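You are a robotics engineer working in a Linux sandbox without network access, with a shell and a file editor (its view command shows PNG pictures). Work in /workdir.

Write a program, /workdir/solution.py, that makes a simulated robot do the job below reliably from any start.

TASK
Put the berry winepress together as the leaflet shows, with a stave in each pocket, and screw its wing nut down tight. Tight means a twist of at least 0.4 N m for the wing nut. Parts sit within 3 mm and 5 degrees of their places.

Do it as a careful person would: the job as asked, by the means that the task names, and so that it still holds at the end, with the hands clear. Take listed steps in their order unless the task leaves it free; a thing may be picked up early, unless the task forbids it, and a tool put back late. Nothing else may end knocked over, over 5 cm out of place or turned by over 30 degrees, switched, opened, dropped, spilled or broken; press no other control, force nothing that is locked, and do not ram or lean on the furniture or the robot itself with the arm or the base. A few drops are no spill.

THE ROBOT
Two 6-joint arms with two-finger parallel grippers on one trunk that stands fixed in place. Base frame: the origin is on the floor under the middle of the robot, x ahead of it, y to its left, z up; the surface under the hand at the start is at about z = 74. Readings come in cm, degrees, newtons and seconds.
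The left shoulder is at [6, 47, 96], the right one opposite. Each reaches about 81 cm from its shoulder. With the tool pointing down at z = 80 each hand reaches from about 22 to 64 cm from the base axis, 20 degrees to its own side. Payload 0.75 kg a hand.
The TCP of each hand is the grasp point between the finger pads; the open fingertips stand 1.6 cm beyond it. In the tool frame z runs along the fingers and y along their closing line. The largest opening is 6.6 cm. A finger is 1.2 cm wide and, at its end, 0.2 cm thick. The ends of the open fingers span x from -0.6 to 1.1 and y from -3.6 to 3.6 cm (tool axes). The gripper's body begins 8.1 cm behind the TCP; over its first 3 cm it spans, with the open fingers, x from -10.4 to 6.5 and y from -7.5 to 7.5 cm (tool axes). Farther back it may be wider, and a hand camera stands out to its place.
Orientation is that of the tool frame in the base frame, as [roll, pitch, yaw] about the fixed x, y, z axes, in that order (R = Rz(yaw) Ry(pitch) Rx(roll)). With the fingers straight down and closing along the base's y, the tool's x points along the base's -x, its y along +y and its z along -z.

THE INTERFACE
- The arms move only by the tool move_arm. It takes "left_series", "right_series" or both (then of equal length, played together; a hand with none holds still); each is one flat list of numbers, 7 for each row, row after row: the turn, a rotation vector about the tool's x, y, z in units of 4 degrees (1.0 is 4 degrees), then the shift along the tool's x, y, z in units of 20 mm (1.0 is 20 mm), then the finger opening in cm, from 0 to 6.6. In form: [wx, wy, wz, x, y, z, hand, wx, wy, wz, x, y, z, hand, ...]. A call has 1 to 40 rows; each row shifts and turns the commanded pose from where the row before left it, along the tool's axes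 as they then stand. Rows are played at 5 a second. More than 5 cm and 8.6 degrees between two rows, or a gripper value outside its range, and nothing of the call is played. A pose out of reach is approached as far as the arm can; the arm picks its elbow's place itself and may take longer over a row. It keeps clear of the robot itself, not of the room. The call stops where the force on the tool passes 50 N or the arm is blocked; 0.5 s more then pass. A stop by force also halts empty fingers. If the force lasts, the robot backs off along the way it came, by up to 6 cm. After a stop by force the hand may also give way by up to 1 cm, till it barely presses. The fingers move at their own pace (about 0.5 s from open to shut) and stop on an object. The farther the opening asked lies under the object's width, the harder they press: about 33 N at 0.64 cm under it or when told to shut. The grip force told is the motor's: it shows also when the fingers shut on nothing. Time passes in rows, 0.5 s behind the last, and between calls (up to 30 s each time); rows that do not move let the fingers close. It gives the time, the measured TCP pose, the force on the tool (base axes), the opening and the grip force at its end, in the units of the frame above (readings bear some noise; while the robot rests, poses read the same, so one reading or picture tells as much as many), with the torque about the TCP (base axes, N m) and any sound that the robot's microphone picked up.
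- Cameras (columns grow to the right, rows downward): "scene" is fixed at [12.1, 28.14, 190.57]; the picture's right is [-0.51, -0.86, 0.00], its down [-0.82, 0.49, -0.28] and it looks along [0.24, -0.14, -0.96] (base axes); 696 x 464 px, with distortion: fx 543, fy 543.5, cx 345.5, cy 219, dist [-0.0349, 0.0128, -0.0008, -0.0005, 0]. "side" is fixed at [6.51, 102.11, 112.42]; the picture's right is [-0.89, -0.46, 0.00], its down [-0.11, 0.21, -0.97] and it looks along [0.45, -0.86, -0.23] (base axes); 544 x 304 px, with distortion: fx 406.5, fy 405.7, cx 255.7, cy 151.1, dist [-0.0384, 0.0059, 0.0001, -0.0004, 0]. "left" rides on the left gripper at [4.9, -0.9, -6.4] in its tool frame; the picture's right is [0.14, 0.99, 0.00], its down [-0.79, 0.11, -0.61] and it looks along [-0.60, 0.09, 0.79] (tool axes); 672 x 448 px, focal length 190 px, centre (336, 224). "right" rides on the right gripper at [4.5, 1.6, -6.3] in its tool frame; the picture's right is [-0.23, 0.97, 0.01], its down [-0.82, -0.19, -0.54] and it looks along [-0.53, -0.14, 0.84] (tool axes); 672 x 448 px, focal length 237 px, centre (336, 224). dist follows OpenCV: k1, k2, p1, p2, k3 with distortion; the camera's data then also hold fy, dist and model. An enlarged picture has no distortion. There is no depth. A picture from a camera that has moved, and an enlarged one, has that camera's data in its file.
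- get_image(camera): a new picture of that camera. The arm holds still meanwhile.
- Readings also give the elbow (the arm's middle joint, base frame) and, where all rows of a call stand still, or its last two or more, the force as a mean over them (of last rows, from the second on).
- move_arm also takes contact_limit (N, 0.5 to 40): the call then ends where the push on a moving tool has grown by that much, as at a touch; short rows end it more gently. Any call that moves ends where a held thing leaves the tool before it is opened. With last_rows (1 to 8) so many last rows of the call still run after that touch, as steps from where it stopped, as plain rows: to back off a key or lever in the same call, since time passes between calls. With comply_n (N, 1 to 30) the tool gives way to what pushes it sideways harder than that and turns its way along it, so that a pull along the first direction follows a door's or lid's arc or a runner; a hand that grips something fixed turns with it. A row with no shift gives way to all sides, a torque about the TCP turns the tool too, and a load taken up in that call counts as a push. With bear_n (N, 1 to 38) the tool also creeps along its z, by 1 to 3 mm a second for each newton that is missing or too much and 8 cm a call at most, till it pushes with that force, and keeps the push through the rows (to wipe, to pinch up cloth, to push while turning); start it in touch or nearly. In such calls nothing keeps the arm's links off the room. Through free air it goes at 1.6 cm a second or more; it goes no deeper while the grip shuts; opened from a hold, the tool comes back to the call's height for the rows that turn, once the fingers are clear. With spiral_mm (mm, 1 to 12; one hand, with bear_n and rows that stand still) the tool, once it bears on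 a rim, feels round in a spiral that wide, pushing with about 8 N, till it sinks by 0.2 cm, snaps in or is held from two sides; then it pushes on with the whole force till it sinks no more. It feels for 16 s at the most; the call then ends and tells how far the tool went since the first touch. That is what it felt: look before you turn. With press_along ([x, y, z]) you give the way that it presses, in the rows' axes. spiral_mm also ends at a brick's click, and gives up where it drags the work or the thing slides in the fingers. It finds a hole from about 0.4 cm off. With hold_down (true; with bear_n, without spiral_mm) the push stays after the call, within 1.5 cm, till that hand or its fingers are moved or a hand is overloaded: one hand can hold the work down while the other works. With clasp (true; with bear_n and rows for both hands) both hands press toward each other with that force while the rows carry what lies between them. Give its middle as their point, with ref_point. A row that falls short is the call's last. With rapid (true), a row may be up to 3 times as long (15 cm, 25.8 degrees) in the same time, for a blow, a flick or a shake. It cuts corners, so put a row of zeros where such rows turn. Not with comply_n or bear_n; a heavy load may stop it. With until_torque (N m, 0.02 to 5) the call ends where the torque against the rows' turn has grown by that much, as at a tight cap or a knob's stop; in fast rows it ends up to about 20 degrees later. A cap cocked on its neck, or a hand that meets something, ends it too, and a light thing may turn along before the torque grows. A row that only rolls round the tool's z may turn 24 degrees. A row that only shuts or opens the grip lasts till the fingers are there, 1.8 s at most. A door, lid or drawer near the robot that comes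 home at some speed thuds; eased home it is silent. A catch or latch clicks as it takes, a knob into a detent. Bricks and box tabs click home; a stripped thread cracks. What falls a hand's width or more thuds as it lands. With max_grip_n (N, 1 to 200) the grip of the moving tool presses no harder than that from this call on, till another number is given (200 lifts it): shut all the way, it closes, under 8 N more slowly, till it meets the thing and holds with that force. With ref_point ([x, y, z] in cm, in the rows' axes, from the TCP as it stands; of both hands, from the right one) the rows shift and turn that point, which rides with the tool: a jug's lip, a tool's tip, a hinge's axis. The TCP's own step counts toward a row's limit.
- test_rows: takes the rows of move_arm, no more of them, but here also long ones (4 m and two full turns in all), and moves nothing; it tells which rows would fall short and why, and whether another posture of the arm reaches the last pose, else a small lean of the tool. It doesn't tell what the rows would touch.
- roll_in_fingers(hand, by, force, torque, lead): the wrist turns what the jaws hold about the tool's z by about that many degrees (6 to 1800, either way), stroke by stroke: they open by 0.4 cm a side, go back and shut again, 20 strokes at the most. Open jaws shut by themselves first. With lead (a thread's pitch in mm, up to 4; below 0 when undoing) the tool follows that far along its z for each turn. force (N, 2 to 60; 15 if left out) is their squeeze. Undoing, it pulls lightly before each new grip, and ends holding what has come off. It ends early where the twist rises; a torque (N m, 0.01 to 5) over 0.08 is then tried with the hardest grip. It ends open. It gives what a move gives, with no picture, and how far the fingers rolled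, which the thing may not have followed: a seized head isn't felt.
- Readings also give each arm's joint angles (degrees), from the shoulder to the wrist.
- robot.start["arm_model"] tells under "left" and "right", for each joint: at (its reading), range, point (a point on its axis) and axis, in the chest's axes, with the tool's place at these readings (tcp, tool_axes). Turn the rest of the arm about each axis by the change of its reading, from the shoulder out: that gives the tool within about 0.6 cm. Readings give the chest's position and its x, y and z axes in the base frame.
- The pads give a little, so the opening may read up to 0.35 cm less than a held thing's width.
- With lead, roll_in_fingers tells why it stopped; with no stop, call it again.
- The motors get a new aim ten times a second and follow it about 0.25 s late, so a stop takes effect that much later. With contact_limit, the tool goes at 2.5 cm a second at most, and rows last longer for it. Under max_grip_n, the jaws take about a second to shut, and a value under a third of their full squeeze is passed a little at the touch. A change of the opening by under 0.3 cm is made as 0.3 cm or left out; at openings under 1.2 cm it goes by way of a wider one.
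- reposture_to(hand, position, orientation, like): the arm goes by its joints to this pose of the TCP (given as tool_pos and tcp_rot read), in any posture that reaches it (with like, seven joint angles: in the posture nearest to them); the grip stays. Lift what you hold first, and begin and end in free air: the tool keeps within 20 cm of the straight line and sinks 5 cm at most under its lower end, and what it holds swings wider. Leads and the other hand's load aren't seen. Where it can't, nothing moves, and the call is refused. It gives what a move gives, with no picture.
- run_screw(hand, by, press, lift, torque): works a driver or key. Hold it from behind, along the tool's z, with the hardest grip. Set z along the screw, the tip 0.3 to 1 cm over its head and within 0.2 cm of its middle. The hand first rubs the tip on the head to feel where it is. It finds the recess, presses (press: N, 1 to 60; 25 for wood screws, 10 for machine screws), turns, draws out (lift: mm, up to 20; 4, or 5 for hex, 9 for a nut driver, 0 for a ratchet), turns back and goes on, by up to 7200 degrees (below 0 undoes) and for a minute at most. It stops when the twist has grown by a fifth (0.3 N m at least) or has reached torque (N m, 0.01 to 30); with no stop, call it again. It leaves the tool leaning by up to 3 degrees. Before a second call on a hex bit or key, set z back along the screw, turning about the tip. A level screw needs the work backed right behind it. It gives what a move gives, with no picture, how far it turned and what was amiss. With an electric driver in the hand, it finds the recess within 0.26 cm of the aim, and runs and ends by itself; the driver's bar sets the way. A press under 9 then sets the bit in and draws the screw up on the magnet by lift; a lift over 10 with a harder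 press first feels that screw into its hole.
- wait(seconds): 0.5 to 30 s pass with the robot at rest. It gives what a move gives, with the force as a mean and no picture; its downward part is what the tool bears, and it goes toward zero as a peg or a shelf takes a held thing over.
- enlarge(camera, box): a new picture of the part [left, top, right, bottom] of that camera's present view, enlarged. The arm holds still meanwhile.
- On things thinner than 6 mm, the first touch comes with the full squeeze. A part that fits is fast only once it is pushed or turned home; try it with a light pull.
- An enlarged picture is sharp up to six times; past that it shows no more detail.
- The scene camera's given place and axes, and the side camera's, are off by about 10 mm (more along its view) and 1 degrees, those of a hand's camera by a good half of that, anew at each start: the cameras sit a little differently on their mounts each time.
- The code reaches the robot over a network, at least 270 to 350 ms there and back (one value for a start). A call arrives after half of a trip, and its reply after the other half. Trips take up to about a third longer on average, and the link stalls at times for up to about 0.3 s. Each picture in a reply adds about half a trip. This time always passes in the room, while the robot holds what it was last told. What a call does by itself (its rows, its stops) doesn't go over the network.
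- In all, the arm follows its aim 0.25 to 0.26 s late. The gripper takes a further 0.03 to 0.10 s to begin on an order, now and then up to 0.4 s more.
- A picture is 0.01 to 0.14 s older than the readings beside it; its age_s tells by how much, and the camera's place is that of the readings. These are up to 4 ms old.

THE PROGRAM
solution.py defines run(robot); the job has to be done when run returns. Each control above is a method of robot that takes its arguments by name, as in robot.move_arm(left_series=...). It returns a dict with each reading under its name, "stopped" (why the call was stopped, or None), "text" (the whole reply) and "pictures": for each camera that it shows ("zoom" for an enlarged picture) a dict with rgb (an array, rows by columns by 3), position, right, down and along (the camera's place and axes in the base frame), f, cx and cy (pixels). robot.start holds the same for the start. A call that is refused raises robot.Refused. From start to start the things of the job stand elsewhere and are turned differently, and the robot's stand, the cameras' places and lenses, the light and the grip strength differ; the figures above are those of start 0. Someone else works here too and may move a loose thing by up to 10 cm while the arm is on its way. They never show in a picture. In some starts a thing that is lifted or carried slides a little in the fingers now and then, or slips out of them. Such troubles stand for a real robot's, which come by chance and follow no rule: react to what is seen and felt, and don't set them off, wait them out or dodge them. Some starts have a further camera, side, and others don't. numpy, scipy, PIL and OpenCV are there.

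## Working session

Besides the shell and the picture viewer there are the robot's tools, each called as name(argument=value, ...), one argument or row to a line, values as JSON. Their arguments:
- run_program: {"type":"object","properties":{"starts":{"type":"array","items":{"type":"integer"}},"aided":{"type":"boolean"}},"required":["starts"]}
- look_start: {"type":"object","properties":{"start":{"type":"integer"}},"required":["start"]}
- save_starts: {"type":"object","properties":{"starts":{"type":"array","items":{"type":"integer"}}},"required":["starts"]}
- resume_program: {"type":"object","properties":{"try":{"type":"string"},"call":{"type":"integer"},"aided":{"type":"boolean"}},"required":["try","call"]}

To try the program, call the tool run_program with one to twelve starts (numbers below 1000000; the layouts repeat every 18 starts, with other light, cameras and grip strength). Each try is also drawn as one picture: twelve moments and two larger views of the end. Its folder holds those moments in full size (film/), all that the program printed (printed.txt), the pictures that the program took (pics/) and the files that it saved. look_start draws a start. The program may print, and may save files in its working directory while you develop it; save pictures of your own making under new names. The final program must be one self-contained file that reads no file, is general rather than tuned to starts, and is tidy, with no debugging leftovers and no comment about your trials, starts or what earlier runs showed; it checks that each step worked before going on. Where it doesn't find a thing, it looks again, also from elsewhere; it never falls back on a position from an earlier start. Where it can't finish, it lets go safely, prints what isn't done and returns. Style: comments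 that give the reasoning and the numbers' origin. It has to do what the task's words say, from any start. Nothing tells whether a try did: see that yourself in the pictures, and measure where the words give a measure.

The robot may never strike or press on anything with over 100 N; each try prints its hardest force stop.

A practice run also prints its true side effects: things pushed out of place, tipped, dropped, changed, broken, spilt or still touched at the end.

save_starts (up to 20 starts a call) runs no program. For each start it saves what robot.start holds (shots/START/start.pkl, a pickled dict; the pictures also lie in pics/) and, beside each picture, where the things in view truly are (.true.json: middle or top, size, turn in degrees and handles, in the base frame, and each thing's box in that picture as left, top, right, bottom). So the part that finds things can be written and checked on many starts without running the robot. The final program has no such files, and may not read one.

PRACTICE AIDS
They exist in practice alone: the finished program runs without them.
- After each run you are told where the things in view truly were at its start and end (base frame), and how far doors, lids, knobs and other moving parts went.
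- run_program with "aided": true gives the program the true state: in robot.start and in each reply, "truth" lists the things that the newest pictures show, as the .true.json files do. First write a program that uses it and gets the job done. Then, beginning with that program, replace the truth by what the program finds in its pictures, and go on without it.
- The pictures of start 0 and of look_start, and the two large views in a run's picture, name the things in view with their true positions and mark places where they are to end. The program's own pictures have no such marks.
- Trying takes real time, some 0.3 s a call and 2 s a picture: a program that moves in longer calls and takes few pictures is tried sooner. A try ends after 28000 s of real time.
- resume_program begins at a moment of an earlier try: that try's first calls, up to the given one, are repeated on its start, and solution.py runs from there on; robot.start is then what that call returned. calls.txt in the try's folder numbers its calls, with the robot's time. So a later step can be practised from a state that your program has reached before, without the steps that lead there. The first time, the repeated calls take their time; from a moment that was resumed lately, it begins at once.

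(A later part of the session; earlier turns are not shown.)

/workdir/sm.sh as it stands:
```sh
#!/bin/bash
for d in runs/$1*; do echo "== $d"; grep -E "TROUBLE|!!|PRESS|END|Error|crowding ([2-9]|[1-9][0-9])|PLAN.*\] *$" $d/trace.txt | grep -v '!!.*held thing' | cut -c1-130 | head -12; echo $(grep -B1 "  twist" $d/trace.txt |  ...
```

run_program(
  starts=[108,109,110,111,112,113,114,115,116,117,118,119],
  aided=true,
)

```text
start 108: the program ran to its end; ended at 2094 s after 1055 calls; force stops 0; side effects: none; picture: runs/056_start108/film.png
truly, at the start (base frame, cm): stave middle [46.3, 46.4, 78.7], turned 70.0 degrees; stave middle [44.9, 42.7, 78.7], turned 70.0 degrees; stave middle [43.6, 39.0, 78.7], turned 70.0 degrees; stave middle [42.2, 35.3, 78.7], turned 70.0 degrees; stave middle [40.9, 31.6, 78.7], turned 70.0 degrees; stave middle [34.2, -1.2, 78.7], turned 95.0 degrees; stave middle [34.6, -5.2, 78.7], turned 95.0 degrees; stave middle [35.0, -9.1, 78.7], turned 95.0 degrees; stave middle [35.3, -13.0, 78.7], turned -85.0 degrees; stave middle [35.7, -17.0, 78.7], turned 95.0 degrees; drain disc middle [57.1, 51.7, 74.9], turned -55.0 degrees; pressing plate middle [50.0, -14.0, 75.8], turned 139.0 degrees; spacer block middle [43.1, -32.9, 75.3], turned -158.0 degrees; thrust collar middle [58.9, -18.6, 74.6], turned -49.0 degrees; hoop middle [35.9, 15.3, 75.8], turned -161.0 degrees; wing nut middle [56.7, -29.6, 75.7], turned 54.0 degrees
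truly, at the end (base frame, cm): stave middle [50.3, 7.5, 81.3], turned 110.0 degrees; stave middle [51.9, 13.1, 81.3], turned -142.0 degrees; stave middle [52.2, 5.1, 81.3], turned 147.0 degrees; stave middle [55.1, 4.3, 81.3], turned 2.0 degrees; stave middle [59.5, 10.9, 81.3], turned -70.0 degrees; stave middle [59.7, 7.9, 81.3], turned 74.0 degrees; stave middle [57.6, 13.3, 81.3], turned 146.0 degrees; stave middle [54.8, 14.1, 81.3], turned -177.0 degrees; stave middle [50.2, 10.5, 81.3], turned -106.0 degrees; stave middle [58.0, 5.5, 81.3], turned 38.0 degrees; drain disc middle [55.0, 9.3, 80.4], turned -53.0 degrees; pressing plate middle [54.9, 9.2, 83.1], turned -159.0 degrees; spacer block middle [54.8, 9.2, 86.1], turned -20.0 degrees; thrust collar middle [55.0, 9.2, 88.0], turned 74.0 degrees; hoop middle [54.9, 9.4, 85.8], turned -89.0 degrees; wing nut middle [54.9, 9.2, 90.3], turned 9.0 degrees
A step did not work: stopped in row 2 (left hand): the held thing left the tool.
The press is together and its nut is tight.

start 109: the program ran to its end; ended at 1861 s after 893 calls; force stops 0; side effects: none; picture: runs/056_start109/film.png
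truly, at the start (base frame, cm): stave middle [37.8, 27.4, 78.8], turned 85.0 degrees; stave middle [37.5, 23.6, 78.8], turned 85.0 degrees; stave middle [37.2, 19.7, 78.8], turned -96.0 degrees; stave middle [36.8, 15.9, 78.8], turned 85.0 degrees; stave middle [36.5, 12.1, 78.8], turned 85.0 degrees; stave middle [44.5, -25.7, 78.8], turned 62.0 degrees; stave middle [42.7, -29.1, 78.8], turned 62.0 degrees; stave middle [40.9, -32.5, 78.8], turned 62.0 degrees; stave middle [39.2, -35.9, 78.8], turned 62.0 degrees; stave middle [37.4, -39.3, 78.8], turned -116.0 degrees; drain disc middle [54.4, 26.0, 75.1], turned 180.0 degrees; pressing plate middle [36.9, 3.3, 75.9], turned 47.0 degrees; spacer block middle [34.7, -52.1, 75.5], turned -76.0 degrees; thrust collar middle [54.0, -24.8, 74.8], turned -112.0 degrees; hoop middle [58.4, 7.2, 75.9], turned 90.0 degrees; wing nut middle [61.8, -48.5, 75.8], turned -71.0 degrees
truly, at the end (base frame, cm): stave middle [48.2, -10.2, 81.3], turned 100.0 degrees; stave middle [56.3, -5.8, 81.3], turned 136.0 degrees; stave middle [53.6, -4.6, 81.3], turned -8.0 degrees; stave middle [52.3, -13.9, 81.3], turned -8.0 degrees; stave middle [57.2, -11.4, 81.3], turned 64.0 degrees; stave middle [57.7, -8.4, 81.3], turned 100.0 degrees; stave middle [50.6, -5.0, 81.3], turned -152.0 degrees; stave middle [55.2, -13.5, 81.3], turned -152.0 degrees; stave middle [49.7, -12.8, 81.3], turned 136.0 degrees; stave middle [48.6, -7.1, 81.3], turned 64.0 degrees; drain disc middle [53.0, -9.2, 80.5], turned -143.0 degrees; pressing plate middle [53.0, -9.2, 83.0], turned 9.0 degrees; spacer block middle [53.0, -9.2, 86.0], turned 126.0 degrees; thrust collar middle [53.0, -9.2, 87.8], turned -165.0 degrees; hoop middle [53.0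, -9.3, 85.7], turned 81.0 degrees; wing nut middle [52.9, -9.3, 90.0], turned 90.0 degrees
A step did not work: the stave does not go in.
The press is together and its nut is tight.

start 110: the program ran to its end; ended at 1672 s after 819 calls; force stops 0; side effects: none; picture: runs/056_start110/film.png
truly, at the start (base frame, cm): stave middle [45.8, 37.9, 78.2], turned -100.0 degrees; stave middle [45.1, 34.0, 78.2], turned 81.0 degrees; stave middle [44.5, 30.1, 78.2], turned 81.0 degrees; stave middle [43.9, 26.1, 78.2], turned 81.0 degrees; stave middle [43.3, 22.2, 78.2], turned 81.0 degrees; stave middle [42.7, -22.7, 78.2], turned 68.0 degrees; stave middle [41.2, -26.4, 78.2], turned 68.0 degrees; stave middle [39.7, -30.1, 78.2], turned 68.0 degrees; stave middle [38.2, -33.8, 78.2], turned -115.0 degrees; stave middle [36.7, -37.5, 78.2], turned 68.0 degrees; drain disc middle [64.4, 45.5, 74.3], turned 25.0 degrees; pressing plate middle [52.8, -23.8, 75.2], turned 138.0 degrees; spacer block middle [28.4, -32.5, 74.7], turned -117.0 degrees; thrust collar middle [59.4, -35.5, 74.0], turned -16.0 degrees; hoop middle [58.2, 15.0, 75.2], turned -157.0 degrees; wing nut middle [35.8, -6.6, 75.1], turned 80.0 degrees
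truly, at the end (base frame, cm): stave middle [48.7, -4.3, 80.8], turned 97.0 degrees; stave middle [50.0, -7.0, 80.8], turned 133.0 degrees; stave middle [54.7, 1.2, 80.8], turned -11.0 degrees; stave middle [57.3, -0.3, 80.8], turned 132.0 degrees; stave middle [58.6, -3.1, 80.8], turned 97.0 degrees; stave middle [55.8, -8.2, 80.8], turned -155.0 degrees; stave middle [49.3, -1.3, 80.8], turned -119.0 degrees; stave middle [52.7, -8.6, 80.8], turned 168.0 degrees; stave middle [58.0, -6.2, 80.8], turned 60.0 degrees; stave middle [51.6, 0.8, 80.8], turned -155.0 degrees; drain disc middle [53.7, -3.6, 79.9], turned 25.0 degrees; pressing plate middle [53.6, -3.6, 82.6], turned -113.0 degrees; spacer block middle [53.6, -3.7, 85.7], turned 126.0 degrees; thrust collar middle [53.7, -3.6, 87.6], turned 78.0 degrees; hoop middle [53.6, -3.7, 85.3], turned -102.0 degrees; wing nut middle [53.6, -3.7, 89.9], turned 118.0 degrees
The press is together and its nut is tight.

start 111: the program ran to its end; ended at 4668 s after 2407 calls; force stops 0; side effects: none; picture: runs/056_start111/film.png
truly, at the start (base frame, cm): stave middle [28.9, 38.9, 79.4], turned 111.0 degrees; stave middle [30.3, 35.3, 79.4], turned 111.0 degrees; stave middle [31.8, 31.6, 79.4], turned 111.0 degrees; stave middle [33.2, 28.0, 79.4], turned 111.0 degrees; stave middle [34.6, 24.3, 79.4], turned 108.0 degrees; stave middle [36.5, -10.6, 79.4], turned 98.0 degrees; stave middle [37.3, -14.4, 79.4], turned 101.0 degrees; stave middle [38.1, -18.2, 79.4], turned 101.0 degrees; stave middle [38.9, -22.1, 79.4], turned 101.0 degrees; stave middle [39.6, -25.9, 79.4], turned 101.0 degrees; drain disc middle [46.7, 35.7, 75.5], turned -67.0 degrees; pressing plate middle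 [33.4, 9.7, 76.4], turned 73.0 degrees; spacer block middle [43.9, -39.8, 75.9], turned 158.0 degrees; thrust collar middle [44.0, -4.2, 75.2], turned 56.0 degrees; hoop middle [66.4, -38.5, 76.4], turned -127.0 degrees; wing nut middle [50.8, -5.6, 76.3], turned 68.0 degrees
truly, at the end (base frame, cm): stave middle [50.5, 3.3, 81.9], turned -30.0 degrees; stave middle [48.2, 8.5, 81.9], turned -102.0 degrees; stave middle [48.4, 5.6, 81.9], turned -66.0 degrees; stave middle [55.4, 11.8, 81.9], turned -30.0 degrees; stave middle [57.8, 6.6, 81.9], turned -102.0 degrees; stave middle [52.4, 12.4, 81.9], turned -174.0 degrees; stave middle [57.4, 9.5, 81.9], turned 114.0 degrees; stave middle [49.6, 11.2, 81.9], turned -138.0 degrees; stave middle [53.5, 2.7, 81.9], turned 6.0 degrees; stave middle [56.2, 3.9, 81.9], turned 42.0 degrees; drain disc middle [52.9, 7.5, 81.0], turned -151.0 degrees; pressing plate middle [33.4, 9.7, 76.4], turned 73.0 degrees; spacer block middle [43.9, -39.8, 75.9], turned 158.0 degrees; thrust collar middle [44.0, -4.2, 75.2], turned 56.0 degrees; hoop middle [66.4, -38.5, 76.4], turned -127.0 degrees; wing nut middle [50.8, -5.6, 76.3], turned 68.0 degrees
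Not done: hoop, pressing plate, spacer block, thrust collar, wing nut.

start 112: the program ran to its end; ended at 1787 s after 880 calls; force stops 0; side effects: none; picture: runs/056_start112/film.png
truly, at the start (base frame, cm): stave middle [30.1, 42.7, 78.1], turned 103.0 degrees; stave middle [31.0, 38.9, 78.1], turned 103.0 degrees; stave middle [31.9, 35.0, 78.1], turned 103.0 degrees; stave middle [32.9, 31.1, 78.1], turned 103.0 degrees; stave middle [33.8, 27.3, 78.1], turned 103.0 degrees; stave middle [36.9, -13.7, 78.1], turned 91.0 degrees; stave middle [36.9, -17.6, 78.1], turned 90.0 degrees; stave middle [36.9, -21.6, 78.1], turned 90.0 degrees; stave middle [36.9, -25.6, 78.1], turned 90.0 degrees; stave middle [36.9, -29.5, 78.1], turned 90.0 degrees; drain disc middle [31.9, 9.2, 74.3], turned -63.0 degrees; pressing plate middle [64.3, -16.2, 75.2], turned -30.0 degrees; spacer block middle [65.5, -40.2, 74.7], turned 15.0 degrees; thrust collar middle [46.1, -19.0, 74.0], turned 34.0 degrees; hoop middle [50.4, 32.4, 75.2], turned -151.0 degrees; wing nut middle [60.8, -30.1, 75.1], turned 105.0 degrees
truly, at the end (base frame, cm): stave middle [48.6, 1.3, 80.7], turned -24.0 degrees; stave middle [54.9, 8.3, 80.7], turned -60.0 degrees; stave middle [49.6, 10.8, 80.7], turned 12.0 degrees; stave middle [52.7, 10.4, 80.7], turned -24.0 degrees; stave middle [46.4, 3.4, 80.7], turned -60.0 degrees; stave middle [55.6, 5.3, 80.7], turned 84.0 degrees; stave middle [47.0, 9.2, 80.7], turned 48.0 degrees; stave middle [54.3, 2.6, 80.8], turned -133.0 degrees; stave middle [45.7, 6.4, 80.7], turned -96.0 degrees; stave middle [51.7, 1.0, 80.7], turned -168.0 degrees; drain disc middle [50.7, 5.8, 79.8], turned 8.0 degrees; pressing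 plate middle [50.6, 5.8, 82.5], turned 2.0 degrees; spacer block middle [50.7, 5.8, 85.6], turned 12.0 degrees; thrust collar middle [50.7, 5.8, 87.5], turned -29.0 degrees; hoop middle [50.7, 5.9, 85.2], turned -77.0 degrees; wing nut middle [50.6, 5.9, 89.8], turned 151.0 degrees
A step did not work: the pressing plate was no longer in its place.
The press is together and its nut is tight.

start 113: the program ran to its end; ended at 1774 s after 850 calls; force stops 0; side effects: none; picture: runs/056_start113/film.png
truly, at the start (base frame, cm): stave middle [42.0, 32.0, 79.4], turned 58.0 degrees; stave middle [39.9, 28.5, 79.4], turned 58.0 degrees; stave middle [37.7, 25.0, 79.4], turned 58.0 degrees; stave middle [35.5, 21.5, 79.4], turned 58.0 degrees; stave middle [33.4, 18.0, 79.4], turned 59.0 degrees; stave middle [44.6, -13.3, 79.4], turned 71.0 degrees; stave middle [43.1, -17.1, 79.4], turned 70.0 degrees; stave middle [41.7, -21.0, 79.4], turned 73.0 degrees; stave middle [40.3, -24.8, 79.4], turned 70.0 degrees; stave middle [38.8, -28.7, 79.4], turned -112.0 degrees; drain disc middle [43.6, 46.8, 75.4], turned -24.0 degrees; pressing plate middle [54.0, -42.3, 76.3], turned 171.0 degrees; spacer block middle [43.0, -44.0, 75.8], turned -61.0 degrees; thrust collar middle [62.3, -40.8, 75.1], turned 28.0 degrees; hoop middle [31.5, 0.8, 76.3], turned -76.0 degrees; wing nut middle [65.6, -10.6, 76.2], turned -43.0 degrees
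truly, at the end (base frame, cm): stave middle [45.0, -3.8, 82.1], turned 139.0 degrees; stave middle [53.4, 1.3, 82.1], turned 102.0 degrees; stave middle [51.8, 4.0, 82.1], turned -41.0 degrees; stave middle [43.4, -1.1, 82.1], turned -77.0 degrees; stave middle [48.8, 5.2, 82.1], turned -5.0 degrees; stave middle [53.1, -1.9, 82.1], turned 67.0 degrees; stave middle [47.9, -5.0, 82.1], turned -5.0 degrees; stave middle [43.6, 2.2, 82.1], turned 67.0 degrees; stave middle [51.0, -4.3, 82.1], turned -149.0 degrees; stave middle [45.8, 4.5, 82.1], turned 31.0 degrees; drain disc middle [48.3, 0.2, 81.1], turned 32.0 degrees; pressing plate middle [48.4, 0.1, 83.9], turned -59.0 degrees; spacer block middle [48.3, 0.1, 87.1], turned 99.0 degrees; thrust collar middle [48.4, 0.0, 89.0], turned 113.0 degrees; hoop middle [48.3, 0.1, 86.7], turned -96.0 degrees; wing nut middle [48.4, 0.1, 91.4], turned -145.0 degrees
The press is together and its nut is tight.

start 114: the program ran to its end; ended at 1613 s after 795 calls; force stops 0; side effects: none; picture: runs/056_start114/film.png
truly, at the start (base frame, cm): stave middle [25.8, 46.9, 77.8], turned 105.0 degrees; stave middle [26.8, 43.1, 77.8], turned -74.0 degrees; stave middle [27.8, 39.3, 77.8], turned 105.0 degrees; stave middle [28.8, 35.5, 77.8], turned 103.0 degrees; stave middle [29.8, 31.7, 77.8], turned 101.0 degrees; stave middle [37.8, -0.8, 77.8], turned 45.0 degrees; stave middle [35.0, -3.6, 77.8], turned 45.0 degrees; stave middle [32.2, -6.4, 77.8], turned 45.0 degrees; stave middle [29.5, -9.2, 77.8], turned 45.0 degrees; stave middle [26.7, -12.0, 77.8], turned 42.0 degrees; drain disc middle [40.9, 57.3, 74.0], turned -84.0 degrees; pressing plate middle [57.6, -7.4, 74.9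], turned 170.0 degrees; spacer block middle [29.1, -29.1, 74.4], turned -80.0 degrees; thrust collar middle [41.4, 4.3, 73.7], turned 166.0 degrees; hoop middle [46.8, 26.4, 74.9], turned 142.0 degrees; wing nut middle [56.8, 7.5, 74.8], turned -8.0 degrees
truly, at the end (base frame, cm): stave middle [47.6, 13.2, 80.4], turned -110.0 degrees; stave middle [45.8, 10.8, 80.4], turned -146.0 degrees; stave middle [42.9, 10.0, 80.4], turned -1.0 degrees; stave middle [38.4, 16.6, 80.4], turned -109.0 degrees; stave middle [40.3, 19.0, 80.4], turned 35.0 degrees; stave middle [43.1, 19.8, 80.4], turned 179.0 degrees; stave middle [40.0, 11.0, 80.4], turned 143.0 degrees; stave middle [47.7, 16.3, 80.4], turned 107.0 degrees; stave middle [46.0, 18.8, 80.4], turned -37.0 degrees; stave middle [38.3, 13.5, 80.4], turned 106.0 degrees; drain disc middle [43.0, 14.9, 79.5], turned 170.0 degrees; pressing plate middle [43.1, 14.8, 82.2], turned 171.0 degrees; spacer block middle [43.1, 15.0, 85.2], turned -167.0 degrees; thrust collar middle [43.1, 15.0, 87.1], turned 149.0 degrees; hoop middle [43.0, 15.0, 84.9], turned -91.0 degrees; wing nut middle [43.0, 14.9, 89.4], turned -52.0 degrees
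The press is together and its nut is tight.

start 115: the program ran to its end; ended at 1640 s after 832 calls; force stops 0; side effects: none; picture: runs/056_start115/film.png
truly, at the start (base frame, cm): stave middle [46.4, 26.4, 78.5], turned -76.0 degrees; stave middle [47.4, 22.5, 78.5], turned 106.0 degrees; stave middle [48.5, 18.7, 78.5], turned 106.0 degrees; stave middle [49.6, 14.8, 78.5], turned 106.0 degrees; stave middle [50.7, 11.0, 78.5], turned 106.0 degrees; stave middle [47.9, -28.1, 78.5], turned 65.0 degrees; stave middle [46.2, -31.8, 78.5], turned 65.0 degrees; stave middle [44.5, -35.4, 78.5], turned -113.0 degrees; stave middle [42.8, -39.0, 78.5], turned 65.0 degrees; stave middle [41.2, -42.6, 78.5], turned 65.0 degrees; drain disc middle [49.6, 39.0, 74.6], turned 133.0 degrees; pressing plate middle [63.8, -25.8, 75.5], turned 5.0 degrees; spacer block middle [31.2, -34.8, 75.0], turned 67.0 degrees; thrust collar middle [71.0, -37.7, 74.3], turned -106.0 degrees; hoop middle [39.4, 1.1, 75.5], turned -49.0 degrees; wing nut middle [46.8, -19.4, 75.4], turned -120.0 degrees
truly, at the end (base frame, cm): stave middle [52.9, -6.9, 81.1], turned -44.0 degrees; stave middle [51.4, -4.1, 81.1], turned 99.0 degrees; stave middle [57.1, 1.6, 81.1], turned 171.0 degrees; stave middle [54.1, 1.1, 81.1], turned 27.0 degrees; stave middle [59.9, 0.2, 81.1], turned 135.0 degrees; stave middle [61.3, -2.6, 81.1], turned 99.0 degrees; stave middle [51.9, -1.1, 81.1], turned 63.0 degrees; stave middle [55.7, -8.3, 81.1], turned -9.0 degrees; stave middle [60.8, -5.6, 81.1], turned 63.0 degrees; stave middle [58.7, -7.8, 81.1], turned -153.0 degrees; drain disc middle [56.3, -3.4, 80.2], turned -145.0 degrees; pressing plate middle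 [56.4, -3.4, 82.9], turned -3.0 degrees; spacer block middle [56.4, -3.3, 86.0], turned -180.0 degrees; thrust collar middle [56.5, -3.4, 87.9], turned -129.0 degrees; hoop middle [56.4, -3.4, 85.6], turned -99.0 degrees; wing nut middle [56.3, -3.4, 90.2], turned 7.0 degrees
The press is together and its nut is tight.

start 116: the program ran to its end; ended at 1827 s after 855 calls; force stops 0; side effects: none; picture: runs/056_start116/film.png
truly, at the start (base frame, cm): stave middle [38.8, 39.3, 78.7], turned 80.0 degrees; stave middle [38.1, 35.3, 78.7], turned -98.0 degrees; stave middle [37.5, 31.3, 78.7], turned 80.0 degrees; stave middle [36.8, 27.3, 78.7], turned 80.0 degrees; stave middle [36.1, 23.3, 78.7], turned 80.0 degrees; stave middle [34.1, -1.4, 78.7], turned -128.0 degrees; stave middle [31.4, -4.4, 78.7], turned 49.0 degrees; stave middle [28.7, -7.5, 78.7], turned 49.0 degrees; stave middle [26.0, -10.5, 78.7], turned 49.0 degrees; stave middle [23.3, -13.6, 78.7], turned -128.0 degrees; drain disc middle [52.5, 41.5, 74.7], turned 3.0 degrees; pressing plate middle [35.0, 13.1, 75.6], turned 89.0 degrees; spacer block middle [69.1, -22.9, 75.1], turned 39.0 degrees; thrust collar middle [25.5, -37.2, 74.4], turned 147.0 degrees; hoop middle [56.3, 24.1, 75.6], turned 154.0 degrees; wing nut middle [39.9, -49.1, 75.5], turned 135.0 degrees
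truly, at the end (base frame, cm): stave middle [51.8, 0.4, 81.3], turned 94.0 degrees; stave middle [50.7, 3.3, 81.3], turned 130.0 degrees; stave middle [44.8, 4.7, 81.3], turned 22.0 degrees; stave middle [41.7, -0.3, 81.3], turned -86.0 degrees; stave middle [47.9, 5.0, 81.3], turned -14.0 degrees; stave middle [51.0, -2.7, 81.3], turned -122.0 degrees; stave middle [48.6, -4.7, 81.3], turned 22.0 degrees; stave middle [42.4, 2.7, 81.3], turned 58.0 degrees; stave middle [45.5, -4.8, 81.3], turned 166.0 degrees; stave middle [42.9, -3.2, 81.3], turned 130.0 degrees; drain disc middle [46.7, 0.1, 80.4], turned 20.0 degrees; pressing plate middle [46.7, 0.0, 83.1], turned 15.0 degrees; spacer block middle [46.8, 0.1, 86.3], turned 116.0 degrees; thrust collar middle [46.8, 0.0, 88.2], turned 58.0 degrees; hoop middle [46.8, 0.1, 85.9], turned 76.0 degrees; wing nut middle [46.7, 0.0, 90.6], turned 31.0 degrees
The press is together and its nut is tight.

start 117: the program ran to its end; ended at 1749 s after 870 calls; force stops 0; side effects: none; picture: runs/056_start117/film.png
truly, at the start (base frame, cm): stave middle [34.6, 15.6, 78.9], turned 69.0 degrees; stave middle [33.3, 12.2, 78.9], turned 69.0 degrees; stave middle [32.0, 8.7, 78.9], turned 69.0 degrees; stave middle [30.7, 5.2, 78.9], turned 69.0 degrees; stave middle [29.3, 1.7, 78.9], turned 69.0 degrees; stave middle [24.3, -22.0, 78.9], turned 98.0 degrees; stave middle [24.8, -25.7, 78.9], turned 98.0 degrees; stave middle [25.3, -29.4, 78.9], turned 98.0 degrees; stave middle [25.9, -33.1, 78.9], turned 98.0 degrees; stave middle [26.4, -36.8, 78.9], turned 98.0 degrees; drain disc middle [56.2, -22.6, 75.2], turned 88.0 degrees; pressing plate middle [33.3, -10.1, 76.1], turned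 -1.0 degrees; spacer block middle [59.6, 28.7, 75.6], turned 128.0 degrees; thrust collar middle [40.4, -27.2, 74.9], turned -133.0 degrees; hoop middle [48.0, 8.0, 76.1], turned 13.0 degrees; wing nut middle [64.8, -51.9, 76.0], turned -14.0 degrees
truly, at the end (base frame, cm): stave middle [49.1, -6.6, 81.3], turned 141.0 degrees; stave middle [50.5, -9.0, 81.3], turned 105.0 degrees; stave middle [45.9, -14.9, 81.3], turned -3.0 degrees; stave middle [43.2, -13.8, 81.3], turned -39.0 degrees; stave middle [41.8, -8.5, 81.3], turned 69.0 degrees; stave middle [50.5, -11.8, 81.3], turned -111.0 degrees; stave middle [43.6, -6.3, 81.3], turned -147.0 degrees; stave middle [48.7, -14.1, 81.3], turned -147.0 degrees; stave middle [41.6, -11.4, 81.3], turned -75.0 degrees; stave middle [46.4, -5.6, 81.3], turned 177.0 degrees; drain disc middle [46.1, -10.3, 80.4], turned 10.0 degrees; pressing plate middle [46.2, -10.3, 83.0], turned 27.0 degrees; spacer block middle [46.1, -10.2, 85.9], turned 155.0 degrees; thrust collar middle [46.2, -10.2, 87.6], turned -31.0 degrees; hoop middle [46.1, -10.1, 85.5], turned -93.0 degrees; wing nut middle [46.1, -10.2, 89.8], turned -9.0 degrees
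The press is together and its nut is tight.

start 118: the program ran to its end; ended at 1921 s after 912 calls; force stops 0; side effects: none; picture: runs/056_start118/film.png
truly, at the start (base frame, cm): stave middle [37.7, 29.5, 79.5], turned 84.0 degrees; stave middle [37.3, 25.7, 79.5], turned 84.0 degrees; stave middle [37.0, 21.9, 79.5], turned 84.0 degrees; stave middle [36.6, 18.1, 79.5], turned 84.0 degrees; stave middle [36.2, 14.3, 79.5], turned 84.0 degrees; stave middle [37.0, -11.9, 79.5], turned 77.0 degrees; stave middle [36.1, -15.6, 79.5], turned 77.0 degrees; stave middle [35.3, -19.3, 79.5], turned 77.0 degrees; stave middle [34.4, -23.0, 79.5], turned 77.0 degrees; stave middle [33.6, -26.7, 79.5], turned 77.0 degrees; drain disc middle [66.0, -15.6, 75.8], turned -133.0 degrees; pressing plate middle [38.3, -1.5, 76.7], turned -6.0 degrees; spacer block middle [57.7, 33.5, 76.2], turned 100.0 degrees; thrust collar middle [59.6, -32.5, 75.5], turned 14.0 degrees; hoop middle [54.4, 15.1, 76.7], turned 150.0 degrees; wing nut middle [39.2, -42.5, 76.6], turned -179.0 degrees
truly, at the end (base frame, cm): stave middle [50.8, -2.8, 82.0], turned 99.0 degrees; stave middle [58.7, 1.4, 82.0], turned 136.0 degrees; stave middle [56.1, 2.7, 82.0], turned -8.0 degrees; stave middle [52.1, -5.5, 82.0], turned 136.0 degrees; stave middle [59.6, -4.1, 82.0], turned 64.0 degrees; stave middle [60.0, -1.2, 82.0], turned 100.0 degrees; stave middle [54.8, -6.8, 82.0], turned -8.0 degrees; stave middle [57.6, -6.2, 82.0], turned -152.0 degrees; stave middle [53.1, 2.1, 82.0], turned -152.0 degrees; stave middle [51.1, 0.0, 82.0], turned -116.0 degrees; drain disc middle [55.4, -2.1, 81.2], turned -66.0 degrees; pressing plate middle [55.4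, -2.0, 83.7], turned -60.0 degrees; spacer block middle [55.3, -2.0, 86.7], turned 153.0 degrees; thrust collar middle [55.5, -2.0, 88.5], turned -9.0 degrees; hoop middle [55.6, -2.2, 86.3], turned 81.0 degrees; wing nut middle [55.4, -2.0, 90.6], turned -8.0 degrees
A step did not work: the wing nut cannot be put down as it is held.
The press is together and its nut is tight.

start 119: the program ran to its end; ended at 1796 s after 845 calls; force stops 0; side effects: none; picture: runs/056_start119/film.png
truly, at the start (base frame, cm): stave middle [45.7, 29.0, 77.9], turned 85.0 degrees; stave middle [45.2, 25.2, 77.9], turned 83.0 degrees; stave middle [44.8, 21.4, 77.9], turned 83.0 degrees; stave middle [44.3, 17.5, 77.9], turned 83.0 degrees; stave middle [43.9, 13.7, 77.9], turned 83.0 degrees; stave middle [47.2, -13.8, 77.9], turned 105.0 degrees; stave middle [48.2, -17.5, 77.9], turned 105.0 degrees; stave middle [49.2, -21.2, 77.9], turned 105.0 degrees; stave middle [50.1, -25.0, 77.9], turned 105.0 degrees; stave middle [51.1, -28.7, 77.9], turned 105.0 degrees; drain disc middle [63.3, -23.1, 74.2], turned 29.0 degrees; pressing plate middle [41.2, 4.1, 75.0], turned -127.0 degrees; spacer block middle [56.4, 45.7, 74.6], turned 59.0 degrees; thrust collar middle [49.7, -43.1, 73.9], turned 162.0 degrees; hoop middle [65.7, 14.7, 75.0], turned -167.0 degrees; wing nut middle [42.4, -39.3, 74.9], turned -116.0 degrees
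truly, at the end (base frame, cm): stave middle [61.4, 7.6, 80.4], turned 138.0 degrees; stave middle [62.9, 5.0, 80.4], turned 102.0 degrees; stave middle [58.7, 8.8, 80.4], turned 174.0 degrees; stave middle [53.5, 3.0, 80.4], turned 102.0 degrees; stave middle [54.9, 0.5, 80.4], turned 138.0 degrees; stave middle [53.8, 6.0, 80.4], turned 66.0 degrees; stave middle [55.8, 8.2, 80.4], turned 30.0 degrees; stave middle [60.6, -0.2, 80.4], turned 30.0 degrees; stave middle [62.5, 2.1, 80.4], turned 66.0 degrees; stave middle [57.7, -0.7, 80.4], turned -6.0 degrees; drain disc middle [58.1, 4.1, 79.6], turned -8.0 degrees; pressing plate middle [58.2, 4.1, 82.2], turned -163.0 degrees; spacer block middle [58.3, 4.1, 85.1], turned -67.0 degrees; thrust collar middle [58.2, 4.1, 87.0], turned 111.0 degrees; hoop middle [58.2, 4.0, 84.8], turned -97.0 degrees; wing nut middle [58.2, 4.0, 89.2], turned -115.0 degrees
The press is together and its nut is tight.
```

```bash
cd /workdir && grep -n "hoop" runs/056_start111/trace.txt | head -24 | cut -c1-170; grep -A60 -m1 "PLAN hoop" runs/056_start111/trace.txt | grep -v "look stave" | cut -c1-170 | head -40
```

```text
40:[75]   fit 35 examine hoop 0.90 452 [ 67.46 -37.97  74.52] yaw 142.4 lean 0.1 sd [0.05 0.04 0.2 ]
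1311:[2407] END t 4667.6 ['hoop', 'pressing plate', 'spacer block', 'thrust collar', 'wing nut'] 16 [-1.07 -0.55 -0.16] ['pressing plate 20.92 0', 'spacer block 49.34 0',
```

```bash
cd /workdir && ./sm.sh 056 2>&1 | cut -c1-200 | head -80
```

```text
== runs/056_start108
[473] TROUBLE stopped in row 2 (left hand): the held thing left the tool
[537] PRESS hoop 0.3 left (180, 48, 0, 0.5, 0) [-0.31 -5.79  3.39]
[559] PRESS hoop 0.9 left (180, 48, 0, 0.5, 0) [-0.27 -5.54  3.04]
[580] PRESS hoop 0.7 left (180, 48, 0, 0.5, 0) [-0.27 -5.53  3.04]
[602] PRESS hoop 1.5 left (180, 48, 0, 0.5, 0) [-0.21 -5.58  3.01]
[630] PLAN pressing plate 0 11.7 right (0, 24, 0, 3.6, 0) [34.6   9.   74.13]
[748] PLAN thrust collar 0 11.5 right (0, 24, 0, 3.2, 0) [32.2   6.   74.13]
[1055] END t 2092.8 [] 16 [-0.04  0.37 -0.16] ['stave 0.20 3', 'hoop 0.22 1']
nut height -0.023 yaw 16.2 twist left 2.3 26 n=5 nut height -0.029 yaw 8.4 [1041] torque 1.19 [14.3, -18.8, -2.1] 2.91
== runs/056_start109
[441] TROUBLE the stave does not go in
[893] END t 1860.4 [] 16 [-0.19 -0.08 -0.23] []
nut height -0.067 yaw 98.6 twist right 2.0 27 n=6 nut height -0.060 yaw 89.9 [880] torque 1.29 [23.4, 11.8, -3.9] 2.84
== runs/056_start110
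[486] PRESS hoop 1.4 left (0, 41, 0, 0.5, 0) [-0.22  5.72  2.93]
[819] END t 1671.2 [] 16 [ 0.44  0.39 -0.14] []
nut height -0.023 yaw 123.1 twist right 6.0 22 n=1 nut height -0.011 yaw 117.5 [806] torque 1.57 [27.3, 15.5, -0.8] 3.3
== runs/056_start111
[468] PLAN stave 3 18.0 left (0, 33, 0, 0.9, 0) [31.3   1.8  74.78]
[503] PRESS stave 1.7 left (0, 33, 0, 0.9, 0) [-0.17  0.07  7.44]
[611] PRESS stave 1.6 left (0, 33, 0, 0.9, 0) [-0.17  0.07  7.44]
[653] PRESS stave 1.7 left (0, 33, 0, 0.9, 0) [-0.17  0.07  7.44]
[695] PRESS stave 1.7 left (0, 33, 0, 0.9, 0) [-0.17  0.07  7.44]
[737] PRESS stave 1.7 left (0, 33, 0, 0.9, 0) [-0.17  0.07  7.44]
[779] PRESS stave 1.7 left (0, 33, 0, 0.9, 0) [-0.17  0.07  7.44]
[821] PRESS stave 1.7 left (0, 33, 0, 0.9, 0) [-0.17  0.07  7.44]
[863] PRESS stave 1.6 left (0, 33, 0, 0.9, 0) [-0.17  0.07  7.44]
[905] PRESS stave 1.6 left (0, 33, 0, 0.9, 0) [-0.17  0.07  7.44]
[969] PRESS stave 1.6 left (0, 33, 0, 0.9, 0) [-0.17  0.07  7.44]
[1011] PRESS stave 1.6 left (0, 33, 0, 0.9, 0) [-0.17  0.07  7.44]
n=0
== runs/056_start112
[459] PRESS hoop -0.3 left (90, 41, 0, 1.5, 2) [ 4.93 -0.16  2.04]
[482] PRESS hoop -2.1 left (0, 33, 0, 0.5, 0) [-0.25  5.45  3.29]
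[517] TROUBLE the pressing plate was no longer in its place
[880] END t 1786.1 [] 16 [ 0.08  0.18 -0.1 ] []
nut height -0.058 yaw -19.4 twist left 1.9 19 n=10 nut height -0.051 yaw -29.4 [866] torque 1.17 [-16.8, 7.9, -1.0] 2.89
== runs/056_start113
[454] PRESS hoop 0.6 left (0, 33, 0, 0.5, 0) [-0.18  6.04  2.98]
[850] END t 1773.0 [] 16 [-0.02  0.16 -0.29] []
nut height -0.033 yaw -131.9 twist left 7.2 11 n=1 nut height -0.057 yaw -144.7 [836] torque 1.11 [8.1, -25.4, -1.0] 4.22
== runs/056_start114
[467] PRESS hoop 0.4 left (180, 24, 0, 0.5, 0) [-0.07 -5.49  2.88]
[795] END t 1611.9 [] 16 [-0.07 -0.61 -0.11] []
nut height 0.007 yaw 145.0 twist left 1.5 27 n=12 nut height -0.002 yaw 129.0 [782] torque 1.53 [-18.3, 5.5, -1.8] 2.86
== runs/056_start115
[466] PRESS hoop 0.4 left (0, 48, 0, 0.5, 0) [-0.15  5.63  3.09]
[832] END t 1639.4 [] 16 [ 0.26 -0.44 -0.08] []
nut height -0.026 yaw -148.6 twist left 10.8 14 n=1 nut height -0.040 yaw -172.2 [817] torque 1.41 [20.0, -29.8, -2.1] 3.28
== runs/056_start116
[465] PRESS hoop -2.3 right (180, 41, 0, 0.5, 0) [-0.06 -5.71  3.41]
[855] END t 1826.6 [] 16 [-0.68 -0.66 -0.12] []
nut height -0.027 yaw 32.5 twist left 4.9 23 n=4 nut height -0.031 yaw 31.7 [841] torque 1.2 [11.0, -19.0, -0.9] 2.96
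== runs/056_start117
[495] PRESS hoop -2.3 right (180, 24, 0, 0.5, 0) [-0.36 -5.44  3.07]
[870] END t 1748.3 [] 16 [-0.22 -0.02 -0.09] []
nut height -0.035 yaw -173.3 twist right 7.1 13 n=11 nut height -0.043 yaw 171.0 [857] torque 1.34 [-15.3, -23.9, -2.3] 2.69
== runs/056_start118
[507] PRESS hoop 1.8 right (180, 41, 0, 0.5, 0) [ 0.07 -5.57  2.8 ]
[621] TROUBLE the wing nut cannot be put down as it is held
[897] PRESS hoop 1.8 right (180, 41, 0, 0.5, 0) [ 0.07 -5.61  2.81]
[912] END t 1920.2 [] 16 [ 0.3  -0.16 -0.16] ['hoop 0.28 0']
nut height 0.008 yaw -173.6 twist left 6.0 17 n=4 nut height -0.013 yaw 171.6 [889] torque 1.16 [14.2, -21.7, -0.3] 2.8
== runs/056_start119
[845] END t 1795.6 [] 16 [ 0.07  0.42 -0.15] []
nut height -0.042 yaw 79.4 twist right 20.4 8 n=4 nut height -0.054 yaw 64.4 [832] torque 1.14 [-14.4, -16.0, 3.2] 2.86
```

```bash
cd /workdir && awk -F'[][]' '$2>=466 && $2<=700' runs/056_start111/trace.txt | cut -c1-150 | head -150
```

```text
[466]   fit 122 examine stave 0.82 57 [58.43  9.57 79.33] yaw 113.9 lean 0.0 sd [0.9 0.4 2.7]
[468]   fit 123 examine stave 0.88 72 [50.81 11.13 79.37] yaw -138.9 lean 0.0 sd [0.41 0.66 2.  ]
[468] PLAN stave 3 18.0 left (0, 33, 0, 0.9, 0) [31.3   1.8  74.78]
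[471]   fit 124 anchor base 0.55 536 [54.12  7.91 74.69] yaw 6.3 lean 0.1 sd [0.08 0.11 0.07]
[474]   fit 125 take stave 0.83 48 [50.54 11.48 78.44] yaw 41.9 lean 0.0 sd [0.1  0.05 0.1 ]
[474]   moved by [-0.15  0.15 -0.    0.    0.    0.01]
[480]    settle 4 [ 0.05 -0.1   0.17] [0.03 0.09 0.1 ]
[480]   gripped 0.76 0.88 [0.01 0.08 0.  ]
[485]   fit 126 look stave 0.91 176 [31.41  1.62 78.52] yaw -119.9 lean 0.6 sd [0.05 0.03 0.05]
[485]   slid [-0.02 -0.03  0.38 -0.21 -0.08 -0.11] 0.91 [0.05 0.03 0.05]
[488]   fit 127 look stave 0.89 180 [31.5   1.89 78.72] yaw -119.9 lean 0.5 sd [0.06 0.03 0.05]
[488]   slid [ 0.    0.01 -0.01 -0.03  0.39 -0.05] 0.89 [0.06 0.03 0.05]
[488]   over place: lift 4.0 fall 0.00
[492]    settle 2 [0.02 0.02 0.07] [ 0.06 -0.03  0.07]
[492]   fit 128 look stave 0.92 183 [31.34  1.72 75.36] yaw -119.9 lean 0.5 sd [0.05 0.03 0.05]
[492]   slid [ 0.01  0.   -0.02 -0.06 -0.58 -0.01] 0.92 [0.05 0.03 0.05]
[493]   down -0.38 [ 0.08 -0.04  0.  ] [-2.7, 5.6, 9.3]
[494]   down -0.68 [ 0.14 -0.21  0.01] [-6.2, 9.2, 9.8]
[495]   down -1.0 [ 0.2  -0.36  0.02] [1.4, 0.7, 13.5]
[498]   fit 129 look stave 0.90 182 [31.38  1.61 74.78] yaw -120.2 lean 0.5 sd [0.05 0.03 0.05]
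[498]   slid [ 0.   -0.02  0.01 -0.05  0.69  0.22] 0.9 [0.05 0.03 0.05]
[503]   fit 130 look stave 0.90 196 [31.39  1.61 74.79] yaw -120.2 lean 0.1 sd [0.06 0.04 0.05]
[503]   sits [ 0.12  0.17  0.01  0.03 -0.09 -0.2 ]
[503] state saved at t 1127.7
[503] PRESS stave 1.7 left (0, 33, 0, 0.9, 0) [-0.17  0.07  7.44]
[506]   fit 131 anchor base 0.55 535 [54.07  7.9  74.61] yaw 6.3 lean 0.1 sd [0.09 0.12 0.07]
[510]   fit 132 look stave 0.47 102 [58.45  9.97 78.1 ] yaw -66.4 lean 1.0 sd [0.16 0.08 0.07]
[510]   sits [-0.07  0.05 -0.33 -0.31 -0.98 -0.28]
[510] state saved at t 1140.9
[510] PLAN stave 3 3.9 left (0, 33, 0, 0.9, 0) 
[512]   fit 133 take stave 0.91 124 [31.4   1.63 74.8 ] yaw -119.9 lean 0.1 sd [0.07 0.04 0.09]
[512]   moved by [-0.02  0.    0.01 -0.   -0.    0.01]
[516]    settle 2 [-0.04 -0.03  0.19] [-0.05 -0.07  0.07]
[516]   gripped 0.76 0.88 [-0.05 -0.08  0.06]
[518]   travel left crowding 0.1 (9, 93)
[521]   fit 134 look stave 0.70 176 [50.75 11.49 87.6 ] yaw 42.1 lean 0.7 sd [0.08 0.04 0.06]
[521]   slid [-0.05 -0.04  0.07  0.35  0.62  0.18] 0.7 [0.08 0.04 0.06]
[521]   over place: lift 9.4 fall 0.74
[525]    settle 2 [0.08 0.01 0.12] [ 0.14 -0.03  0.13]
[525]   fit 135 look stave 0.68 73 [50.76 11.7  80.88] yaw 41.8 lean 0.6 sd [0.12 0.06 0.11]
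[528]   fit 136 anchor base 0.56 563 [54.06  8.01 74.67] yaw 6.3 lean 0.1 sd [0.05 0.14 0.06]
[530]   fit 137 look stave 0.80 79 [50.78 11.75 80.83] yaw 42.0 lean 0.4 sd [0.17 0.07 0.06]
[534]   fit 138 anchor base 0.55 582 [54.07  8.04 74.91] yaw 6.3 lean 0.1 sd [0.09 0.07 0.07]
[536]   fit 139 look stave 0.76 91 [50.75 11.67 80.87] yaw 42.0 lean 0.4 sd [0.13 0.05 0.13]
[536]   slid [-0.    0.03  0.03 -0.19  0.15  0.52] 0.68 [0.12 0.06 0.11]
[537]   down 1.04 [-0.04  0.04  1.13] [-4.9, 4.8, 3.3]
[538]   down 0.65 [-0.02 -0.01  0.76] [0.4, -2.1, 4.9]
[540]   fit 140 look stave 0.66 71 [50.61 11.59 78.87] yaw 42.4 lean 0.6 sd [0.58 0.09 0.12]
[540]   slid [ 0.02 -0.01  0.02 -0.18  0.53 -0.3 ] 0.66 [0.58 0.09 0.12]
[546]   fit 141 look stave 0.93 109 [50.66 11.67 78.14] yaw 42.0 lean 0.1 sd [0.16 0.05 0.09]
[546]   sits [-0.01  0.01 -0.    0.08 -0.11 -0.37]
[546] state saved at t 1215.8
[550]   fit 142 anchor base 0.59 539 [53.92  7.99 74.87] yaw 6.3 lean 0.1 sd [0.08 0.11 0.08]
[554]   fit 143 anchor base 0.55 536 [54.12  7.92 74.67] yaw 6.3 lean 0.1 sd [0.09 0.12 0.07]
[556]   fit 144 look stave 0.74 84 [58.81  7.09 78.19] yaw -101.7 lean 0.3 sd [0.07 0.07 0.05]
[558]   fit 145 look stave 0.82 114 [56.4  12.33 78.17] yaw -29.9 lean 0.1 sd [0.06 0.07 0.06]
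[560]   fit 146 look stave 0.71 87 [49.5   6.02 78.16] yaw -65.6 lean 0.5 sd [0.07 0.06 0.05]
[562]   fit 147 look stave 0.61 82 [49.13  9.03 78.16] yaw -102.1 lean 0.2 sd [0.07 0.06 0.05]
[564]   fit 148 look stave 0.55 101 [51.55  3.76 78.16] yaw -29.6 lean 0.5 sd [0.07 0.09 0.04]
[566]   fit 149 look stave 0.77 70 [57.27  4.41 78.17] yaw 42.7 lean 0.2 sd [0.07 0.07 0.05]
[568]   fit 150 look stave 0.89 94 [54.51  3.16 78.16] yaw 6.9 lean 0.2 sd [0.06 0.07 0.04]
[570]   fit 151 look stave 0.39 67 [58.46  9.96 78.17] yaw -66.4 lean 0.8 sd [0.08 0.08 0.05]
[572]   fit 152 look stave 0.40 89 [50.67 11.67 78.15] yaw 42.0 lean 0.2 sd [0.07 0.09 0.05]
[574]   fit 153 look stave 0.82 84 [53.43 12.89 78.14] yaw 6.5 lean 0.1 sd [0.06 0.08 0.04]
[578]   fit 154 examine stave 0.82 57 [58.43  9.65 79.13] yaw 114.5 lean 0.0 sd [0.92 0.41 2.76]
[580]   fit 155 examine stave 0.84 73 [50.77 11.17 79.35] yaw -138.7 lean 0.0 sd [0.41 0.66 2.01]
[580] PLAN stave 3 16.2 left (0, 24, 0, 0.9, 2) 
[583]   fit 156 anchor base 0.57 538 [54.11  7.94 74.69] yaw 6.3 lean 0.1 sd [0.08 0.12 0.07]
[588]   fit 157 look stave 0.66 92 [50.61 11.57 78.3 ] yaw 41.9 lean 0.2 sd [0.16 0.06 0.14]
[588]   sits [-0.02  0.12 -0.13 -0.24  0.02  0.68]
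[593]    settle 3 [ 0.02 -0.1   0.07] [-0.07  0.03 -0.01]
[593]   gripped 0.76 0.88 [-0.04  0.06 -0.02]
[598]   fit 158 look stave 0.71 162 [50.67 11.62 87.42] yaw 41.6 lean 0.4 sd [0.08 0.04 0.06]
[598]   slid [-0.02 -0.03  0.14  0.37  0.35  0.07] 0.71 [0.08 0.04 0.06]
[598]   over place: lift 9.4 fall 0.95
[602]    settle 2 [ 0.1  -0.01  0.2 ] [-0.06  0.08  0.09]
[602]   fit 159 look stave 0.75 60 [50.63 11.8  80.75] yaw 42.0 lean 0.2 sd [0.09 0.06 0.1 ]
[602]   slid [ 0.03  0.02  0.12  0.04 -0.19  0.46] 0.75 [0.09 0.06 0.1 ]
[604]    settle 1 [-0.07  0.03 -0.08] [-0.07  0.03 -0.08]
[604]   down 1.04 [-0.06  0.03  1.09] [3.7, -3.4, 4.9]
[606]   fit 160 look stave 0.77 44 [50.67 11.73 79.24] yaw 42.6 lean 0.2 sd [0.42 0.09 0.13]
[606]   slid [-0.04  0.01  0.01  0.07 -0.09 -0.19] 0.77 [0.42 0.09 0.13]
[611]   fit 161 look stave 0.75 83 [50.66 11.66 78.14] yaw 41.8 lean 0.4 sd [0.15 0.06 0.07]
[611]   sits [-0.02  0.01  0.01 -0.14 -0.32 -0.56]
[611] state saved at t 1342.0
[611] PRESS stave 1.6 left (0, 33, 0, 0.9, 0) [-0.17  0.07  7.44]
[615]   fit 162 look stave 0.41 90 [58.45  9.96 78.09] yaw -66.3 lean 1.2 sd [0.15 0.13 0.06]
[615]   sits [-0.06  0.04 -0.35 -0.37 -1.15 -0.77]
[615] state saved at t 1351.2
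[619]   fit 163 anchor base 0.61 533 [53.93  7.98 74.85] yaw 6.3 lean 0.1 sd [0.08 0.11 0.08]
[621]   fit 164 look stave 0.71 85 [58.81  7.09 78.2 ] yaw -101.7 lean 0.3 sd [0.08 0.07 0.05]
[623]   fit 165 look stave 0.80 117 [56.4  12.33 78.16] yaw -30.0 lean 0.1 sd [0.06 0.07 0.06]
[625]   fit 166 look stave 0.68 88 [49.5   6.01 78.16] yaw -65.6 lean 0.6 sd [0.07 0.06 0.05]
[627]   fit 167 look stave 0.66 83 [49.16  9.03 78.15] yaw -102.1 lean 0.6 sd [0.07 0.06 0.05]
[629]   fit 168 look stave 0.56 101 [51.55  3.75 78.16] yaw -29.6 lean 0.6 sd [0.07 0.09 0.04]
[631]   fit 169 look stave 0.77 73 [57.27  4.4  78.17] yaw 42.7 lean 0.2 sd [0.07 0.07 0.05]
[633]   fit 170 look stave 0.87 91 [54.51  3.16 78.15] yaw 6.9 lean 0.2 sd [0.06 0.07 0.04]
[635]   fit 171 look stave 0.38 66 [58.45  9.95 78.17] yaw -66.2 lean 0.9 sd [0.08 0.08 0.05]
[637]   fit 172 look stave 0.40 90 [50.67 11.66 78.15] yaw 41.8 lean 0.1 sd [0.07 0.09 0.05]
[639]   fit 173 look stave 0.80 86 [53.43 12.89 78.14] yaw 6.5 lean 0.1 sd [0.06 0.08 0.04]
[643]   fit 174 examine stave 0.84 57 [58.43  9.57 79.33] yaw 113.9 lean 0.0 sd [0.91 0.4  2.72]
[645]   fit 175 examine stave 0.84 73 [50.77 11.13 79.45] yaw -138.9 lean 0.0 sd [0.4  0.65 1.98]
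[645] PLAN stave 3 16.1 left (0, 24, 0, 0.9, 2) 
[648]   fit 176 anchor base 0.56 536 [54.13  7.92 74.7 ] yaw 6.3 lean 0.1 sd [0.08 0.12 0.07]
[653]   fit 177 look stave 0.74 98 [50.66 11.58 78.15] yaw 41.5 lean 0.5 sd [0.16 0.06 0.08]
[653]   sits [ 0.02  0.09 -0.29 -0.52  0.13  0.47]
[653] state saved at t 1422.8
[653] PRESS stave 1.7 left (0, 33, 0, 0.9, 0) [-0.17  0.07  7.44]
[657]   fit 178 look stave 0.49 94 [58.44  9.97 78.09] yaw -66.4 lean 1.1 sd [0.15 0.11 0.06]
[657]   sits [-0.07  0.04 -0.35 -0.24 -1.05 -0.32]
[657] state saved at t 1430.8
[661]   fit 179 anchor base 0.58 534 [53.9   7.97 74.85] yaw 6.3 lean 0.0 sd [0.08 0.11 0.08]
[663]   fit 180 look stave 0.71 85 [58.81  7.09 78.19] yaw -101.7 lean 0.3 sd [0.07 0.07 0.05]
[665]   fit 181 look stave 0.79 117 [56.39 12.34 78.17] yaw -30.0 lean 0.0 sd [0.06 0.07 0.07]
[667]   fit 182 look stave 0.69 88 [49.5   6.02 78.15] yaw -65.6 lean 0.5 sd [0.07 0.06 0.05]
[669]   fit 183 look stave 0.66 83 [49.16  9.03 78.16] yaw -102.1 lean 0.5 sd [0.07 0.06 0.06]
[671]   fit 184 look stave 0.57 101 [51.56  3.75 78.16] yaw -29.6 lean 0.6 sd [0.07 0.09 0.04]
[673]   fit 185 look stave 0.71 73 [57.27  4.4  78.17] yaw 42.7 lean 0.2 sd [0.07 0.07 0.05]
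[675]   fit 186 look stave 0.84 94 [54.51  3.16 78.15] yaw 6.9 lean 0.2 sd [0.06 0.07 0.04]
[677]   fit 187 look stave 0.42 67 [58.45  9.96 78.18] yaw -66.4 lean 0.8 sd [0.08 0.08 0.06]
[679]   fit 188 look stave 0.36 87 [50.68 11.58 78.15] yaw 41.6 lean 0.5 sd [0.07 0.09 0.05]
[681]   fit 189 look stave 0.85 86 [53.43 12.89 78.14] yaw 6.5 lean 0.1 sd [0.06 0.08 0.04]
[685]   fit 190 examine stave 0.82 57 [58.43  9.57 79.34] yaw 113.9 lean 0.0 sd [0.9  0.4  2.72]
[687]   fit 191 examine stave 0.85 73 [50.78 11.11 79.52] yaw -139.0 lean 0.0 sd [0.4  0.65 1.98]
[687] PLAN stave 3 16.1 left (0, 24, 0, 0.9, 2) 
[690]   fit 192 anchor base 0.55 536 [54.11  7.91 74.67] yaw 6.3 lean 0.1 sd [0.08 0.12 0.07]
[695]   fit 193 look stave 0.72 98 [50.67 11.57 78.15] yaw 41.5 lean 0.7 sd [0.16 0.06 0.08]
[695]   sits [ 0.02  0.08 -0.29 -0.69  0.16  0.43]
[695] state saved at t 1501.3
[695] PRESS stave 1.7 left (0, 33, 0, 0.9, 0) [-0.17  0.07  7.44]
[699]   fit 194 look stave 0.42 92 [58.44  9.96 78.09] yaw -66.5 lean 1.1 sd [0.15 0.11 0.06]
[699]   sits [-0.07  0.04 -0.35 -0.21 -1.05 -0.4 ]
[699] state saved at t 1509.3
```

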